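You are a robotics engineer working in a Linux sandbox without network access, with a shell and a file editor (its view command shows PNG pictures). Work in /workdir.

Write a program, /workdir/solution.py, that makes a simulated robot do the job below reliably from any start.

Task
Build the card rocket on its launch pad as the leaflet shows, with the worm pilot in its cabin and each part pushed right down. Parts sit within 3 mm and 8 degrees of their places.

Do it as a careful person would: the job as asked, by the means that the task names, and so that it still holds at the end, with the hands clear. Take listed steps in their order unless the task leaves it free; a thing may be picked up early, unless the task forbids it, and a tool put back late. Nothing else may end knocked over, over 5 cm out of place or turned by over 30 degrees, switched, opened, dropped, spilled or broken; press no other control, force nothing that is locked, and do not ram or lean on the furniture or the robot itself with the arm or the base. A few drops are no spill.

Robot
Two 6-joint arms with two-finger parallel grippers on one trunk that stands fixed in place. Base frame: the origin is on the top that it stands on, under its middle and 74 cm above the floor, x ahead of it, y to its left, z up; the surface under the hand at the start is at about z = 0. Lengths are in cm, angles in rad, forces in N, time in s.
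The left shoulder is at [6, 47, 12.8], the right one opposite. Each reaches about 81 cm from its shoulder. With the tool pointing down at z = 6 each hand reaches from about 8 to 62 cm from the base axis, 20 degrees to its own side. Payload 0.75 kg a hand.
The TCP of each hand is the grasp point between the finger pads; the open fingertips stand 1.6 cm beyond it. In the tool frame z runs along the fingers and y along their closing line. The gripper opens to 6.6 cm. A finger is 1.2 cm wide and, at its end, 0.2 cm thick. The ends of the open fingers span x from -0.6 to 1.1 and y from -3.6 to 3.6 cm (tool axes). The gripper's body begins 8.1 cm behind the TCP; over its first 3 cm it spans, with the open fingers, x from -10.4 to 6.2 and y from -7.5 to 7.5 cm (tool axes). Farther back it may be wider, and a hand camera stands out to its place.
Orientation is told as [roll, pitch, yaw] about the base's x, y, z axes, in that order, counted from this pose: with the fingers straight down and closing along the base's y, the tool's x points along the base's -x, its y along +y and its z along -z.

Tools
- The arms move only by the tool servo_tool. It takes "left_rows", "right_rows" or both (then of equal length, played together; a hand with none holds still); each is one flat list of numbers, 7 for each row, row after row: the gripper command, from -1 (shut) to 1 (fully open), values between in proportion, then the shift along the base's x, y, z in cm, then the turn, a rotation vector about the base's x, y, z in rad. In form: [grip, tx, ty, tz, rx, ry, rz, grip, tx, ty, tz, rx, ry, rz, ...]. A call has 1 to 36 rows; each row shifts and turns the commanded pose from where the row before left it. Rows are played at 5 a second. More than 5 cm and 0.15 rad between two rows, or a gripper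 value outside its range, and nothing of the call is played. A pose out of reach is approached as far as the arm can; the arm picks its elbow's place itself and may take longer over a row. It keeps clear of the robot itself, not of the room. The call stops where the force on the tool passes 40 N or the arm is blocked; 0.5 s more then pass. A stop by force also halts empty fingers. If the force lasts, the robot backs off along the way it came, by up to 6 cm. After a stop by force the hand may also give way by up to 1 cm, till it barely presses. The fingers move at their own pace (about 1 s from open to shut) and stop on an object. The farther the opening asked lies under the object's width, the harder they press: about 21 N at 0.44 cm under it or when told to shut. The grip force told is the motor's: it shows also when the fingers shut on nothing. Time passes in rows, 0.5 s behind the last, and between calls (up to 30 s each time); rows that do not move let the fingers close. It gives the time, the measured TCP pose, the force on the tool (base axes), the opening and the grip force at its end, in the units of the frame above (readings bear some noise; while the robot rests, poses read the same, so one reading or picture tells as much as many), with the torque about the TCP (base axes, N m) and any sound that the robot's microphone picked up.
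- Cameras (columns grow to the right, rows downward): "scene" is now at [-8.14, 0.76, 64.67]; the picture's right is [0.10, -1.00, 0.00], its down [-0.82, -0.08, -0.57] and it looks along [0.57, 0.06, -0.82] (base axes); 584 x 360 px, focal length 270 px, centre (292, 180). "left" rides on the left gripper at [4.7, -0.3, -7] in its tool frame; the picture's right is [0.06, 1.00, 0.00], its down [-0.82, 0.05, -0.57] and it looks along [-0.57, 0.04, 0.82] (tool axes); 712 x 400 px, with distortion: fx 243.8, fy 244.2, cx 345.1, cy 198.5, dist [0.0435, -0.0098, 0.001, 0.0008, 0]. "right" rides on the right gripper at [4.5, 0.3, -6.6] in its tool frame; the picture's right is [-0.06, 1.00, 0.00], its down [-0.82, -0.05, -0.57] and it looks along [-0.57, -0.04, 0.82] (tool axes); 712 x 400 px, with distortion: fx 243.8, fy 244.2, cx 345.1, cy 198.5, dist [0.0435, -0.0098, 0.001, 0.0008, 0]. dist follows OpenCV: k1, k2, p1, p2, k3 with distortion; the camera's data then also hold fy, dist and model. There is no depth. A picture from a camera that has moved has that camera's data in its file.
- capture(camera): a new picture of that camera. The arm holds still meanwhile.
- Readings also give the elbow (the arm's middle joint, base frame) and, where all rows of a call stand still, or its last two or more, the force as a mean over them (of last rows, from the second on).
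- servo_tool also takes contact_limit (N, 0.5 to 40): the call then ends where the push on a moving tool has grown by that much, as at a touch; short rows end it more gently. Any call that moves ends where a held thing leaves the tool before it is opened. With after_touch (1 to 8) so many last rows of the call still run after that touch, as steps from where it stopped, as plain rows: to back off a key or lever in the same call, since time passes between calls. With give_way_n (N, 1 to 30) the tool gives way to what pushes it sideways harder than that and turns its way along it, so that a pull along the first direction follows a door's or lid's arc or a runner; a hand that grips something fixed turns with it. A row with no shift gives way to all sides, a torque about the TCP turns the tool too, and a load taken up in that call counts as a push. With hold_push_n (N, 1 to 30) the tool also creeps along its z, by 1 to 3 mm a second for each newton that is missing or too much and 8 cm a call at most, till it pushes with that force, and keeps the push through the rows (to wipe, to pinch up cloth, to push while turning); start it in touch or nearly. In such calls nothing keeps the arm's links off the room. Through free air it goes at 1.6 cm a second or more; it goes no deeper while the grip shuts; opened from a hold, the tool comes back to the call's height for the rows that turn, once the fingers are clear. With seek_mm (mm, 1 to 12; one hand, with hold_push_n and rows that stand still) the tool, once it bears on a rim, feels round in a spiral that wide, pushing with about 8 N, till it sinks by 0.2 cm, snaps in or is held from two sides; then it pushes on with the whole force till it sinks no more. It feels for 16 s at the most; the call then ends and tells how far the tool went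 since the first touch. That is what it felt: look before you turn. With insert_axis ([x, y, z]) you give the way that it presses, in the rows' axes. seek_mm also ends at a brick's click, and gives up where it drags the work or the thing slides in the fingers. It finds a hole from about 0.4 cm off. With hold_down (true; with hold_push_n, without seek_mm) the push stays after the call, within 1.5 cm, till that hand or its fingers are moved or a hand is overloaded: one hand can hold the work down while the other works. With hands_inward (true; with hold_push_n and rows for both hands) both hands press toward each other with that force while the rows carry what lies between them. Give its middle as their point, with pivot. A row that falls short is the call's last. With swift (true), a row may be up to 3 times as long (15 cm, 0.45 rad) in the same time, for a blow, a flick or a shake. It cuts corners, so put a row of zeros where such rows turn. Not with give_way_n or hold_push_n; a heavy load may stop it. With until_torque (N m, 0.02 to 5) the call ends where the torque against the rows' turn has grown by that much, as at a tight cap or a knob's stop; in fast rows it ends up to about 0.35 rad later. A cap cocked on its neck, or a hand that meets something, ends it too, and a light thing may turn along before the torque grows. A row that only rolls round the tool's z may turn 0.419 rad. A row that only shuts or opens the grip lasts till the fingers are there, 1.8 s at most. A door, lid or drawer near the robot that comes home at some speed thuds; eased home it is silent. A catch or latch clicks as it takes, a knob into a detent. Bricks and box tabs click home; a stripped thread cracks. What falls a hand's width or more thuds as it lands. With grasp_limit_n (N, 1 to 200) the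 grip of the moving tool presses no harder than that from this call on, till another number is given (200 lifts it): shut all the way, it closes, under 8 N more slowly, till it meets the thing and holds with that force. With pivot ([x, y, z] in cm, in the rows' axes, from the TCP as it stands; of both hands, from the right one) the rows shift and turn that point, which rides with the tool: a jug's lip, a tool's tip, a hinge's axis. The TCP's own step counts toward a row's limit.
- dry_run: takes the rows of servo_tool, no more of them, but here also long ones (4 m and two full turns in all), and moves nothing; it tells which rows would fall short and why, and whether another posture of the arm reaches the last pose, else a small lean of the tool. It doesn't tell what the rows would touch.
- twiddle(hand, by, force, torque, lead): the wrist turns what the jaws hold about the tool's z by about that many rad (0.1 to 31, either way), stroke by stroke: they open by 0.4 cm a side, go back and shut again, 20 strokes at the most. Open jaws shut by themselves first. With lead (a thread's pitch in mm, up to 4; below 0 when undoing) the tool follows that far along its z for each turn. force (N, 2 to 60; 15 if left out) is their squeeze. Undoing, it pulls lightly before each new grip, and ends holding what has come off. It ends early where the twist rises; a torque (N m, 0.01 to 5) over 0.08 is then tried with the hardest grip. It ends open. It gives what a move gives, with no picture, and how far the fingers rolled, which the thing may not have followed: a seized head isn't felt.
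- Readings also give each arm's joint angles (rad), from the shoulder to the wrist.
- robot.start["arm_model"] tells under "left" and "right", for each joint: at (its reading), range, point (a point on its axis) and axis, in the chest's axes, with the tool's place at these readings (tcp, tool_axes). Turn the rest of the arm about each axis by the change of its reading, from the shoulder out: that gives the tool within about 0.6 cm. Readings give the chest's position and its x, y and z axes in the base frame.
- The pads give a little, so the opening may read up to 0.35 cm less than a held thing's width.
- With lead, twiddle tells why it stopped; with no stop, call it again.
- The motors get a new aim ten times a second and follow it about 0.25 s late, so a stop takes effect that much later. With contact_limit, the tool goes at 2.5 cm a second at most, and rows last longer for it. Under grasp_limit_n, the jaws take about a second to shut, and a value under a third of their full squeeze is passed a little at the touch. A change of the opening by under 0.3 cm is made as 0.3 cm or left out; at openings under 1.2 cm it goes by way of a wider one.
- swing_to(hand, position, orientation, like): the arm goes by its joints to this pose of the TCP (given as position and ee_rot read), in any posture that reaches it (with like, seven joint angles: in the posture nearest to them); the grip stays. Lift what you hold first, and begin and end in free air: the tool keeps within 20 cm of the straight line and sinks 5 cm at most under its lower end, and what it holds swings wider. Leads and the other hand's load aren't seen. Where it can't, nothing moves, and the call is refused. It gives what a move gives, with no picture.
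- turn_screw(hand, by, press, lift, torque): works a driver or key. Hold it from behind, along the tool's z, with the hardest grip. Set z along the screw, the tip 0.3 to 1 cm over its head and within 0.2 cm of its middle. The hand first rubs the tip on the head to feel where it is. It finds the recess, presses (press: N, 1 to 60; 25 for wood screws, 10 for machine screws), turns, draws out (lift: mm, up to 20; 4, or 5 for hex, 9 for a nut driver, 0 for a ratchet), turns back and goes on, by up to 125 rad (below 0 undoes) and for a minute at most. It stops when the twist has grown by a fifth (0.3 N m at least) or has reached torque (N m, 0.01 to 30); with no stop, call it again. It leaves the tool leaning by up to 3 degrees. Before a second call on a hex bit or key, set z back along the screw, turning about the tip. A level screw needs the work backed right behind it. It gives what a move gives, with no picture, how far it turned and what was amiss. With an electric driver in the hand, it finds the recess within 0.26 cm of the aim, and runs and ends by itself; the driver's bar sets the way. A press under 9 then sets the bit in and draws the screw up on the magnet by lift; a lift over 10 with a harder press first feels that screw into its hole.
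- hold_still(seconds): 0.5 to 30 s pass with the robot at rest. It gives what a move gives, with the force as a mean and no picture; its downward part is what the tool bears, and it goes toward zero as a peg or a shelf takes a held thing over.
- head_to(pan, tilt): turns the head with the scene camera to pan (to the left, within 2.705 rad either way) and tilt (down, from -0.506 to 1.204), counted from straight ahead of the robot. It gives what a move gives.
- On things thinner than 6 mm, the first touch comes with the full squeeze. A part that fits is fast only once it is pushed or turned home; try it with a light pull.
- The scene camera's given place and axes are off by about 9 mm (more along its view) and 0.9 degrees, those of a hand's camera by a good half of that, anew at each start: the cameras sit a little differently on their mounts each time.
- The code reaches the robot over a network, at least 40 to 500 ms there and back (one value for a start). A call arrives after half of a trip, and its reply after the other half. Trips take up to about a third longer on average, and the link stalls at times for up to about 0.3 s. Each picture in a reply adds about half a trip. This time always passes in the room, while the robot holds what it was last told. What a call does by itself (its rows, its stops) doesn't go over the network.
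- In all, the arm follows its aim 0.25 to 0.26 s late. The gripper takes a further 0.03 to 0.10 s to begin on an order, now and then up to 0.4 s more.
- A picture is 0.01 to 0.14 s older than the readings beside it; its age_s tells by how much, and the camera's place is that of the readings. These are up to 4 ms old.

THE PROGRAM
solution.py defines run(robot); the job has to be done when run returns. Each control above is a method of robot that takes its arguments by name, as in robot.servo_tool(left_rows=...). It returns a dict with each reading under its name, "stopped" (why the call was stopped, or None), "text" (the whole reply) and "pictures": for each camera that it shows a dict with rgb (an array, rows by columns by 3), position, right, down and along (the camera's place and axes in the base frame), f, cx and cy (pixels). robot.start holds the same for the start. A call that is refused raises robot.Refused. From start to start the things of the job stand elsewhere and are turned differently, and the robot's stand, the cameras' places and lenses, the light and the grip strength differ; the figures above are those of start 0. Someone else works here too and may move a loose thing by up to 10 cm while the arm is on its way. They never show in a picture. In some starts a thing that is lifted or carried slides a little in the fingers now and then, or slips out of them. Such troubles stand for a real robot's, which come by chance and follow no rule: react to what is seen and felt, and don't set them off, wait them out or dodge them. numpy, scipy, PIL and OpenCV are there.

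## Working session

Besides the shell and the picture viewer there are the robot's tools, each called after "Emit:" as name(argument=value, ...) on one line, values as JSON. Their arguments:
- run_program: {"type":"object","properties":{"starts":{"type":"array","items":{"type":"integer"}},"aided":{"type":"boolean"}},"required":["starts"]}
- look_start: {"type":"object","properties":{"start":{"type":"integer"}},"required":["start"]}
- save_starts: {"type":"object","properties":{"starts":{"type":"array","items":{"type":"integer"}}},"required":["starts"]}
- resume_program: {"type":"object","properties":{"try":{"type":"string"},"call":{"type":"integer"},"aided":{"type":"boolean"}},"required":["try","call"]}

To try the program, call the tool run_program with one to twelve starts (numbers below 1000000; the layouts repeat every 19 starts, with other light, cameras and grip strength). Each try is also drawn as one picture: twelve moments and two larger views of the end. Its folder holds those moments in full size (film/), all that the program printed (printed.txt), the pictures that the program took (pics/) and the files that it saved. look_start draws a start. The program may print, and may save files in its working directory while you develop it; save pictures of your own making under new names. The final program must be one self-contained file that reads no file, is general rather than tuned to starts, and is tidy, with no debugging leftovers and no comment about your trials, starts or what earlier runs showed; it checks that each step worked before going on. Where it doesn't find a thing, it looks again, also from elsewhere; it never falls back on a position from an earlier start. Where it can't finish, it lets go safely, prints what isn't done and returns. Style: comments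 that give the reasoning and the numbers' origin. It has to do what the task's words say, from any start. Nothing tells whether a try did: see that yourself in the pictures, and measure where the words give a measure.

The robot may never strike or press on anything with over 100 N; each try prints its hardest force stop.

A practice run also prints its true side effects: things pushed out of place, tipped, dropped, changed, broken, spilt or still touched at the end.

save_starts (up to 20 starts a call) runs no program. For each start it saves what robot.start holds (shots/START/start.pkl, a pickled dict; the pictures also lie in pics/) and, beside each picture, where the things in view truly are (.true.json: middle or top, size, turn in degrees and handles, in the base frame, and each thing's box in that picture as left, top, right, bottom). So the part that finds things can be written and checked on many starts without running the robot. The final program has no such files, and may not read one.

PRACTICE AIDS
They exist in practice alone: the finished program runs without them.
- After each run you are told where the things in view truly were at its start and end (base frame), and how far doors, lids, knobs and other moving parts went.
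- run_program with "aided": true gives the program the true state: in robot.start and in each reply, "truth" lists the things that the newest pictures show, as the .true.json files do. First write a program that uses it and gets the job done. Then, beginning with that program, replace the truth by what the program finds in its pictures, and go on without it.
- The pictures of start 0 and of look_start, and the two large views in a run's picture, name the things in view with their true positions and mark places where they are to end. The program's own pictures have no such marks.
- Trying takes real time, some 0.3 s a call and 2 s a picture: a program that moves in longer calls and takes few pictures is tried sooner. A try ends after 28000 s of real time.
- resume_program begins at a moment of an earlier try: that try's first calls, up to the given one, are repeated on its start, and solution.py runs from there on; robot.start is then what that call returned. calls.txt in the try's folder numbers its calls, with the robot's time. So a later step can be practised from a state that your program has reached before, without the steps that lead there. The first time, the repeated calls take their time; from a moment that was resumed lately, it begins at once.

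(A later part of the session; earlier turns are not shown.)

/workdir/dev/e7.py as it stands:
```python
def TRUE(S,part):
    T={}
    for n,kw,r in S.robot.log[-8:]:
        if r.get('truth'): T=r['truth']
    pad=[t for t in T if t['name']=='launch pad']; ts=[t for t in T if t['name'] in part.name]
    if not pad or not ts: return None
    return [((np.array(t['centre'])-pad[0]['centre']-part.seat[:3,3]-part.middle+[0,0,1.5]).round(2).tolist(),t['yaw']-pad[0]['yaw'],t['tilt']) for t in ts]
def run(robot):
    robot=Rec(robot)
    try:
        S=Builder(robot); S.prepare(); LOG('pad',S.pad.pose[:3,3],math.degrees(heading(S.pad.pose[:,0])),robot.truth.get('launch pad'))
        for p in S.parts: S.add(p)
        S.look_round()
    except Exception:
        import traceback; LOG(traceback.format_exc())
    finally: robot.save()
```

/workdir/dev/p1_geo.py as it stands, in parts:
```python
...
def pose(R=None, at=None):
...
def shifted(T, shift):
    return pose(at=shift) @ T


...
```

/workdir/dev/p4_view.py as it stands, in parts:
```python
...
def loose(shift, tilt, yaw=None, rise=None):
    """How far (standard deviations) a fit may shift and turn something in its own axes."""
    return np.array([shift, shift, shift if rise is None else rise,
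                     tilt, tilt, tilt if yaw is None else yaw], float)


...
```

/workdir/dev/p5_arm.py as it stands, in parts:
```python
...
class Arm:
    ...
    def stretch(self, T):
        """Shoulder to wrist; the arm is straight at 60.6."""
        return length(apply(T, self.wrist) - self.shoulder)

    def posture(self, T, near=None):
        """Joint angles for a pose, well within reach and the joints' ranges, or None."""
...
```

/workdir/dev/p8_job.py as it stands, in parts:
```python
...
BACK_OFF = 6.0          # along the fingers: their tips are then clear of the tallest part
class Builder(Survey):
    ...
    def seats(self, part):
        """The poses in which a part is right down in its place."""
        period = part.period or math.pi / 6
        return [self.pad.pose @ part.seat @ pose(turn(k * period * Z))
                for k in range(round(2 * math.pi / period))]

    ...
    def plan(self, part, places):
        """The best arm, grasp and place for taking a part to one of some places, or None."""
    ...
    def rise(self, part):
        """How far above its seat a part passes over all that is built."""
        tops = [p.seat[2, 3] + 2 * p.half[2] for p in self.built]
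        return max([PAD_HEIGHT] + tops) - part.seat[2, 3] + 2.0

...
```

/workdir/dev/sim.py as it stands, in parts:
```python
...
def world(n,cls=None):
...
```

View /workdir/v/a.png

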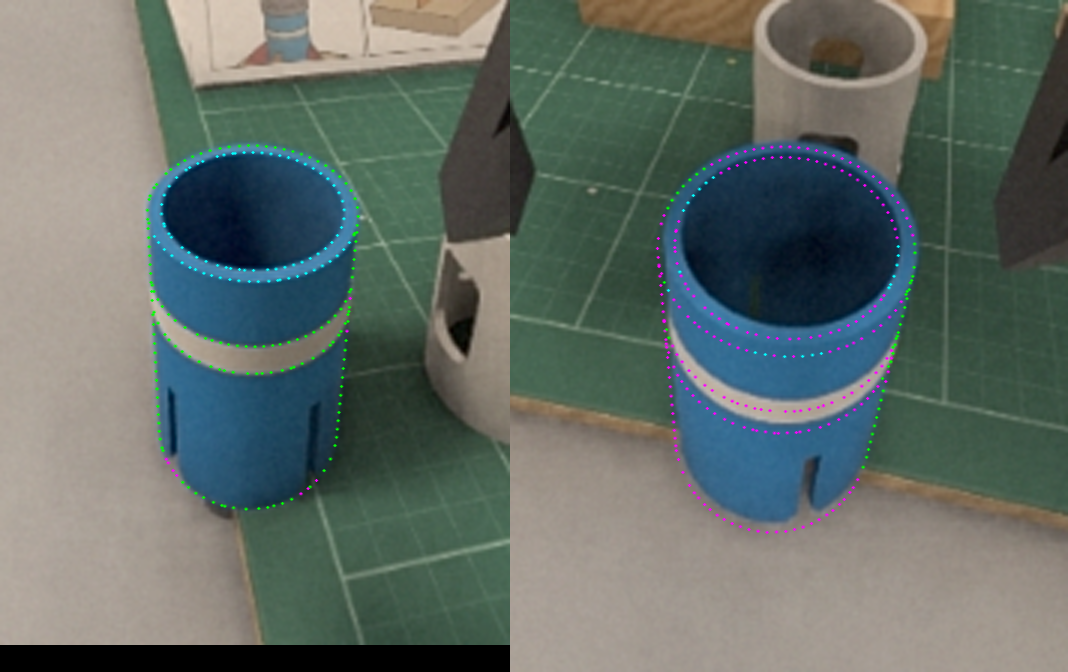

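```bash
cd /workdir/dev
cat > t58.py <<'E'
from sim import *
kit.LOG=lambda *a:None
for n in (4,7):
    S=world(n)
    for p in S.parts[:5]: p.pose=S.pad.pose@p.seat; S.built.append(p)
    p=S.parts[5]; arm,grasp,place=S.plan(p,S.seats(p)); print(n,arm.side,p.centre,(p.pose@grasp)[:3,2],(place@grasp)[:3,2],(place@grasp)[:3,0])
    j0=arm.posture(p.pose@grasp); j1=arm.posture(p.pose@grasp@pose(at=-BACK_OFF*Z)); j2=arm.posture(shifted(place@grasp,S.rise(p)*Z)); print(j0,j1,j2,arm.posture(place@grasp),arm.stretch(shifted(place@grasp,S.rise(p)*Z)))
print(arm.limits)
E
python3 t58.py
```

```text
4 right [35.6 10.1  4.1] [ 0.24   0.415 -0.878] [ 0.247  0.411 -0.878] [-0.452 -0.752 -0.479]
[ 1.101  0.756  1.001 -0.033  0.887  0.067] [ 1.104  0.597  1.107 -0.034  0.939  0.069] [ 0.93   0.085  1.421  0.053  1.139 -0.111] [ 0.93   0.097  1.64   0.061  0.908 -0.126] 49.57078588241955
7 right [15.9 14.7  4.1] [ 0.101  0.376 -0.921] [ 0.101  0.376 -0.921] [-0.238 -0.89  -0.389]
[ 1.426  0.754  0.973 -0.054  1.018  0.136] [ 1.432  0.62   1.027 -0.054  1.098  0.137] [ 0.994  0.068  1.412  0.126  1.281 -0.328] [ 0.994  0.075  1.639  0.139  1.051 -0.362] 49.717705347885364
[[-3.054  3.054]
 [-1.815  1.222]
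 [ 0.035  3.107]
 [-3.054  3.054]
 [-1.833  2.199]
 [-3.054  3.054]]
```

```bash
cd /workdir; wc -l dev/p*.py dev/rec.py dev/e7.py; cat dev/mk.sh
```

```text
   94 dev/p1_geo.py
  106 dev/p2_shape.py
  167 dev/p3_parts.py
  253 dev/p4_view.py
  280 dev/p5_arm.py
  145 dev/p6_room.py
  304 dev/p7_see.py
  309 dev/p8_job.py
   11 dev/pushes.py
   27 dev/rec.py
   16 dev/e7.py
 1712 total
#!/bin/bash
# mk.sh experiment.py : pieces + recorder + experiment -> solution.py
cd /workdir/dev; cat p[0-9]_*.py rec.py "$@" > ../solution.py; python3 -c "import ast;ast.parse(open('../solution.py').read())"
```

```bash
cd /workdir/dev; cat p1_geo.py p2_shape.py p3_parts.py
```

```text
import itertools
import math

import cv2
import numpy as np
from scipy.optimize import least_squares
from scipy.spatial.transform import Rotation

# ---------------------------------------------------------------- geometry

X, Y, Z = np.eye(3)


def first(entry):
    return entry[0]


def unit(v):
    v = np.asarray(v, float)
    return v / np.maximum(np.linalg.norm(v, axis=-1, keepdims=True), 1e-12)


def length(v):
    return float(np.linalg.norm(v))


def wrap(angle, period=2 * math.pi):
    return (angle + period / 2) % period - period / 2


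def turn(rotvec):
    return cv2.Rodrigues(np.asarray(rotvec, float))[0]


def rotvec_of(R):
    return Rotation.from_matrix(R).as_rotvec()


def pose(R=None, at=None):
    T = np.eye(4)
    if R is not None:
        T[:3, :3] = R
    if at is not None:
        T[:3, 3] = at
    return T


def inverse(T):
    return pose(T[:3, :3].T, -T[:3, :3].T @ T[:3, 3])


def apply(T, points):
    return np.asarray(points, float) @ T[:3, :3].T + T[:3, 3]


def nudge(x):
    """The pose of a shift x[:3] and a turn x[3:]."""
    return pose(turn(x[3:6]), x[:3])


def shifted(T, shift):
    return pose(at=shift) @ T


def turned(T, rotvec, about=None):
    """T turned about base axes through a point (its own origin if none is given)."""
    about = T[:3, 3] if about is None else about
    R = turn(rotvec)
    return pose(R, about - R @ about) @ T


def gap(A, B):
    """The shift and the turn, in base axes, that take pose A to pose B."""
    return np.r_[B[:3, 3] - A[:3, 3], rotvec_of(B[:3, :3] @ A[:3, :3].T)]


def swing(a, b):
    """The shortest turn that takes direction a to direction b."""
    axis = np.cross(a, b)
    return unit(axis) * math.atan2(length(axis), a @ b)


def heading(v):
    return math.atan2(v[1], v[0])


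def level(angle):
    return np.array([math.cos(angle), math.sin(angle), 0.0])


def tilt_of(T):
    return math.acos(np.clip(T[2, 2], -1, 1))


# ---------------------------------------------------------------- shapes

# Paints. NONE is whatever lies behind a body, ANY what shows through an opening in it.
NONE, ANY, WOOD, SLOT, MAT, RED, ORANGE, BLUE, WHITE, GREY, GREEN, FINGER = PAINTS = range(12)


class Shape:
    """A painted mesh of convex faces (corners anticlockwise from outside).

    Marks are lines on its surface that the mesh does not hold (slits, windows, eyes):
    (points, paint on the left, paint on the right), as seen from outside.
    """

    def __init__(self, faces, marks=()):
        triangles, owner, normals, shared = [], [], [], {}
        for i, (corners, _) in enumerate(faces):
            c = np.array(corners, float)
            c = c[np.linalg.norm(c - np.roll(c, 1, 0), axis=1) > 1e-6]
            normals.append(unit(np.cross(c, np.roll(c, -1, 0)).sum(0)))
            triangles += [c[[0, k, k + 1]] for k in range(1, len(c) - 1)]
            owner += [i] * (len(c) - 2)
            for a, b in zip(c.round(4), np.roll(c, -1, 0).round(4)):
                shared.setdefault(tuple(sorted([tuple(a), tuple(b)])), []).append(i)
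        self.triangles = np.array(triangles)
        self.normals = np.array(normals)
        paints = np.array([paint for _, paint in faces])
        self.triangle_paints = paints[owner]
        pairs = {ends: f for ends, f in shared.items() if len(f) == 2}
        self.edges = np.array(list(pairs))
        self.sides = a, b = np.array(list(pairs.values())).T
        # Faces that meet at over 60 degrees show a clear line; a chamfer's two are too faint.
        bent = (self.normals[a] * self.normals[b]).sum(1) < math.cos(math.radians(60))
        self.sharp = bent | (paints[a] != paints[b])
        self.marks = np.array([line[k:k + 2] for line, *_ in marks
                               for k in range(len(line) - 1)]).reshape(-1, 2, 3)
        self.mark_paints = np.array([paints for line, *paints in marks
                                     for _ in line[1:]], int).reshape(-1, 2)
        self.points = np.unique(self.triangles.reshape(-1, 3).round(4), axis=0)

    def lines(self, eye):
        """The edges that can show from a point, and the paints beside them (-1: not known)."""
        to_eye = eye - self.edges[:, 0]
        a, b = ((self.normals[side] * to_eye).sum(1) > 0 for side in self.sides)
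        edges = self.edges[(a != b) | (self.sharp & a)]
        return (np.concatenate([edges, self.marks]),
                np.concatenate([np.full((len(edges), 2), -1), self.mark_paints]))


def lathe(profile, paint, count=40):
    """Faces of a body turned about z. The profile runs anticlockwise in (radius, height)."""
    ring = [level(a) for a in np.linspace(0, 2 * math.pi, count + 1)]
    paints = paint if isinstance(paint, list) else [paint] * len(profile)
    return [([r0 * p + z0 * Z, r0 * q + z0 * Z, r1 * q + z1 * Z, r1 * p + z1 * Z], colour)
            for (r0, z0), (r1, z1), colour in zip(profile, profile[1:], paints)
            for p, q in zip(ring, ring[1:])]


def plate(pieces, thickness, paint):
    """Faces of a plate in the x-z plane, made of convex pieces that run anticlockwise."""
    sides = [(a, b) for piece in pieces for a, b in zip(piece, piece[1:] + piece[:1])]
    h = thickness / 2
    faces = [[(x, -h, z) for x, z in piece] for piece in pieces]
    faces += [[(x, h, z) for x, z in piece[::-1]] for piece in pieces]
    faces += [[(a[0], -h, a[1]), (a[0], h, a[1]), (b[0], h, b[1]), (b[0], -h, b[1])]
              for a, b in sides if (b, a) not in sides]
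    return [(face, paint) for face in faces]


def block(low, high, paint):
    (x0, y0, z0), (x1, y1, z1) = low, high
    faces = plate([[(x0, z0), (x1, z0), (x1, z1), (x0, z1)]], y1 - y0, paint)
    return carried(faces, pose(at=[0, (y0 + y1) / 2, 0]))


def carried(faces, T):
    return [(apply(T, corners), paint) for corners, paint in faces]


def arc(radius, height, first, last, count):
    """Part of a ball's profile between two latitudes."""
    return [(radius * math.cos(a), height + radius * math.sin(a))
            for a in np.linspace(first, last, count)]


def quartered(line, left, right):
    """A mark and its three copies at right angles round z."""
    return [(np.array(line, float) @ turn(k * math.pi / 2 * Z).T, left, right) for k in range(4)]


def on_tube(outline, radius):
    """Points (across, height) carried along x onto a tube's wall."""
    return [(math.sqrt(radius ** 2 - y ** 2), y, z) for y, z in outline]


def loft(sections, paint):
    """Faces round a row of rectangles (z, x0, x1, y0, y1) with rising z, shut at the top."""
    rings = [[(x0, y0, z), (x1, y0, z), (x1, y1, z), (x0, y1, z)]
             for z, x0, x1, y0, y1 in sections]
    return [(rings[-1], paint)] + [([low[k - 1], low[k], high[k], high[k - 1]], paint)
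                                   for low, high in zip(rings, rings[1:]) for k in range(4)]


def mirrored(faces):
    return [([(x, -y, z) for x, y, z in corners[::-1]], paint) for corners, paint in faces]


# ---------------------------------------------------------------- the kit
# All sizes were measured on close pictures of the parts. Each thing's origin is the middle of
# its underside, with z up as it stands in the rocket.

MAT_TOP, PAD_HEIGHT = 0.9, 3.0
MAT_HALF = np.array([26.5, 23.0])       # the board's x points from the card racks to the leaflet
RACKS = [pose(at=[-21.0, y, 0]) for y in (8.0, -8.0)]
LEAFLET = pose(turn(math.radians(27) * Y), [6.3, 0, MAT_TOP])   # an A3 sheet, leaning back


class Thing:
    """The pad or a part, with its pose as last seen (None while that is not known)."""

    def __init__(self, name, paint, faces, period, marks=(), features=()):
        self.name, self.paint = name, paint
        self.period = period            # it looks the same after this turn (0: after any)
        self.plain, self.shape = Shape(faces), Shape(faces + list(features), marks)
        self.marked = bool(marks or features)
        low, high = self.plain.points.min(0), self.plain.points.max(0)
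        self.middle, self.half = (low + high) / 2, (high - low) / 2
        self.round = paint != WOOD and abs(self.half[0] - self.half[1]) < 0.1
        self.pose = None

    def solid(self, T=None):
        return (self.pose if T is None else T) @ pose(at=self.middle), self.half, self.round

    @property
    def centre(self):
        return apply(self.pose, self.middle)

    def attitudes(self, base_yaw):
        """The ways in which it can rest."""
        def round_z(tilt, count, span=2 * math.pi):
            return [turn((base_yaw + span * k / count) * Z) @ turn(tilt * X) for k in range(count)]
        if self.paint == WOOD:
            return round_z(0, 9, self.period)
        if not self.round:
            return round_z(0, 12, math.pi) + round_z(math.pi / 2, 24)
        # Upright, leaning over the mat's edge, lying (the cone with its tip down), upside down.
        lying = math.radians(108 if self.paint == RED else 90)
        return (round_z(0, 1) + round_z(0.3, 6) + round_z(lying, 18)
                + round_z(math.pi, int(self.paint in (BLUE, GREY))))


class Part(Thing):
    """A part of the rocket. Heights are above its underside unless they say otherwise.

    seat: its underside above the pad's top when it is right down
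    yaw: its turn on the pad
    touch: how far above its seat it first meets the rocket
    pinch, width: where the fingertips take it, and how thick it is there
    """

    def __init__(self, *args, seat, yaw, touch, pinch, width, **details):
        super().__init__(*args, **details)
        self.seat = pose(turn(yaw * Z), [0, 0, PAD_HEIGHT + seat])
        self.touch, self.pinch, self.width = touch, pinch, width
        self.views = []                 # the close pictures that its pose came from


def make_pad():
    h, s, w, c = 7.5, 5.87, 0.175, 0.335        # half its side; slot: end, wall, chamfer
    top, low = PAD_HEIGHT, PAD_HEIGHT - 0.16
    quarter = [([(c, c, top), (s, c, top), (h, h, top), (c, s, top)], WOOD),
               ([(s, c, top), (s, -c, top), (h, -h, top), (h, h, top)], WOOD),
               ([(h, -h, 0), (h, h, 0), (h, h, top), (h, -h, top)], WOOD),
               ([(0, 0, 0), (h, h, 0), (h, -h, 0)], WOOD),
               ([(w, w, low), (s, w, low), (s, c, top), (c, c, top)], WOOD),
               ([(c, -c, top), (s, -c, top), (s, -w, low), (w, -w, low)], WOOD),
               ([(s, -c, top), (s, c, top), (s, w, low), (s, -w, low)], SLOT),
               ([(0, 0, low), (w, -w, low), (s, -w, low), (s, w, low), (w, w, low)], SLOT)]
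    faces = [face for k in range(4) for face in carried(quarter, pose(turn(k * math.pi / 2 * Z)))]
    return Thing("launch pad", WOOD, faces, math.pi / 2)


def card_faces(paint, notch_up):
    rim = [(5.6, 0), (5.8, 0.2), (5.8, 1.8), (4.4, 3.5), (2.8, 4.8)]
    n = 0.17                                    # half the notch's width
    if notch_up:
        half, low, high = [(n, 0)] + rim + [(0.37, 4.8), (n, 4.5), (n, 2.4)], 0, 2.4
    else:
        half, low, high = [(0.37, 0)] + rim + [(n, 4.8), (n, 2.4), (n, 0.3)], 2.4, 4.8
    web = [(-n, low), (n, low), (n, high), (-n, high)]
    return plate([half, [(-x, z) for x, z in half[::-1]], web], 0.3, paint)


def make_parts():
    """The parts in the leaflet's order."""
    R, r, plug = 2.4, 2.09, 2.06                # the tubes outside and inside; the spigots
    tube = lathe([(R, 0), (R, 4.6), (R, 5.4), (R, 7.2), (r, 7.2), (r, 0), (R, 0)],
                 [BLUE, WHITE, BLUE, BLUE, BLUE, BLUE])
    slit = on_tube([(-0.37, 0), (-0.17, 0.3), (-0.17, 3), (0.17, 3), (0.17, 0.3), (0.37, 0)], R)
    deck = lathe([(0, 0), (plug - 0.2, 0), (plug, 0.3), (plug, 1.4), (2.6, 1.4), (2.6, 2.4),
                  (plug, 2.4), (plug, 3.2), (plug - 0.2, 3.5), (1.15, 3.5), (1.08, 2.4), (0, 2.4)],
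                 [GREY] * 9 + [SLOT] * 2)
    worm = lathe([(0, 0), (0.87, 0), (1.03, 0.17), (1.03, 1.3), (0.84, 1.5), (0.98, 2.0),
                  (1.01, 2.25), (0.96, 2.55), (0.7, 2.95)] + arc(1.1, 3.9, -0.7, math.pi / 2, 9),
                 GREEN, 24)
    eye = lathe([(0, 1.0), (0.335, 1.05), (0.25, 1.125), (0, 1.16)], WHITE, 12)
    eyes = [face for aside in (-0.365, 0.365)
            for face in carried(eye, pose(turn(aside * Z) @ turn(1.33 * Y), 3.9 * Z))]
    cabin = lathe([(R, 0), (R, 6.4), (r, 6.4), (r, 0), (R, 0)], WHITE)
    side = [(0, 4.7), (0.55, 4.7), (0.85, 4.4), (0.85, 2.0), (0.55, 1.7), (0, 1.7)]
    window = on_tube(side + [(-y, z) for y, z in side[-2::-1]], R)
    cone = lathe([(0, 0), (plug - 0.2, 0), (plug, 0.3), (plug, 1.2), (R, 1.2), (R, 2.4),
                  (2.08, 3.4), (1.62, 4.5), (0.92, 5.5), (0.33, 6.35), (0, 6.6)], RED)
    quarter = math.pi / 2
    return [
        Part("red fin card", RED, card_faces(RED, True), math.pi,
             seat=-0.9, yaw=0, touch=0.9, pinch=3.5, width=0.3),
        Part("orange fin card", ORANGE, card_faces(ORANGE, False), math.pi,
             seat=-0.9, yaw=quarter, touch=4.8, pinch=3.5, width=0.3),
        Part("slit tube", BLUE, tube, quarter, marks=quartered(slit, BLUE, ANY),
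             seat=0.9, yaw=0, touch=3.0, pinch=5.2, width=4.8),
        Part("cabin deck", GREY, deck, 0,
             seat=6.7, yaw=0, touch=1.4, pinch=2.0, width=5.2),
        Part("worm pilot", GREEN, worm, 2 * math.pi, features=eyes,
             seat=9.1, yaw=quarter, touch=1.1, pinch=2.5, width=2.0),
        Part("cabin tube", WHITE, cabin, quarter, marks=quartered(window, WHITE, ANY),
             seat=9.1, yaw=0, touch=1.1, pinch=5.4, width=4.8),
        Part("nose cone", RED, cone, 0,
             seat=14.3, yaw=0, touch=1.2, pinch=2.1, width=4.8)]


MAT_SHAPE = Shape(block(np.r_[-MAT_HALF, 0], np.r_[MAT_HALF, MAT_TOP], MAT))
FITTINGS = Shape(
    [face for T in RACKS
     for face in carried(block([-0.85, -5.5, MAT_TOP], [0.85, 5.5, 2.3], WOOD), T)]
    + carried(block([1, -21, 0], [1.3, 21, 29.7], WHITE), LEAFLET))

# One finger in tool axes, as it stands when shut: its tapering end, and all of it with its root.
FINGER_END = [(-3.0, -1.88, 1.63, 0.45, 2.25), (1.58, -0.24, 0.75, 0.0, 0.14)]
WHOLE_FINGER = [(-8.0, -2.8, 2.6, 0.2, 3.6), (-4.5, -2.4, 2.4, 0.2, 3.2)] + FINGER_END
FINGER_ENDS, FINGERS = ([Shape(faces), Shape(mirrored(faces))]
                        for faces in (loft(FINGER_END, FINGER), loft(WHOLE_FINGER, FINGER)))
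# The rest of the hand as boxes: the rail, the housing beside it, the camera and the wrist.
HAND_BOXES = [([-3, -7.5, -12], [3, 7.5, -8.1]), ([-10.4, -2.4, -14], [-3, 2.4, -8.1]),
              ([3, -1.6, -10], [6.2, 1.6, -6.2]), ([-3.2, -3.2, -23], [3.2, 3.2, -12])]
HAND = Shape([face for box in HAND_BOXES for face in block(*box, FINGER)])

# How much it tells against an outline if a body's own colour goes on outside it.
OWN_COLOUR = np.zeros(len(PAINTS))
OWN_COLOUR[[WOOD, SLOT, MAT, RED, ORANGE, BLUE, GREEN]] = 0.85
OWN_COLOUR[[WHITE, GREY, FINGER]] = 0.3


def paint_likeness(rgb):
    """How well each pixel suits each paint (0 to 1), by colour ratios, which shade leaves alone."""
    def over(value, none, full):
        return np.clip((value - none) / (full - none), 0, 1)
    r, g, b = np.log(np.moveaxis(rgb, -1, 0) + 6)
    warm, yellow = r - g, g - b
    tint = np.hypot(warm, yellow)
    like = np.ones((len(PAINTS),) + r.shape, np.float32)
    like[WOOD] = over(warm, 0.02, 0.1) * over(warm, 0.5, 0.4) * over(yellow, 0.08, 0.18)
    like[SLOT] = over(g, 4.9, 4.3)
    like[MAT] = over(-warm, 0.1, 0.25) * over(yellow, 0.55, 0.4) * over(yellow, -0.1, 0.0)
    like[RED] = over(warm, 0.4, 0.65) * over(yellow, 0.45, 0.25)
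    like[ORANGE] = over(warm, 0.25, 0.42) * over(yellow, 0.35, 0.6)
    like[BLUE] = over(b - r, 0.25, 0.55) * over(yellow, 0.05, -0.1)
    like[WHITE] = over(tint, 0.3, 0.18) * over(g, 3.9, 4.3)
    like[GREY] = over(tint, 0.35, 0.2) * over(warm - yellow, -0.25, 0.1)    # a purplish grey
    like[GREEN] = over(-warm, 0.12, 0.35) * over(yellow, 0.3, 0.5)
    like[FINGER] = over(g, 4.7, 4.3) * over(tint, 0.35, 0.2)
    return like
```

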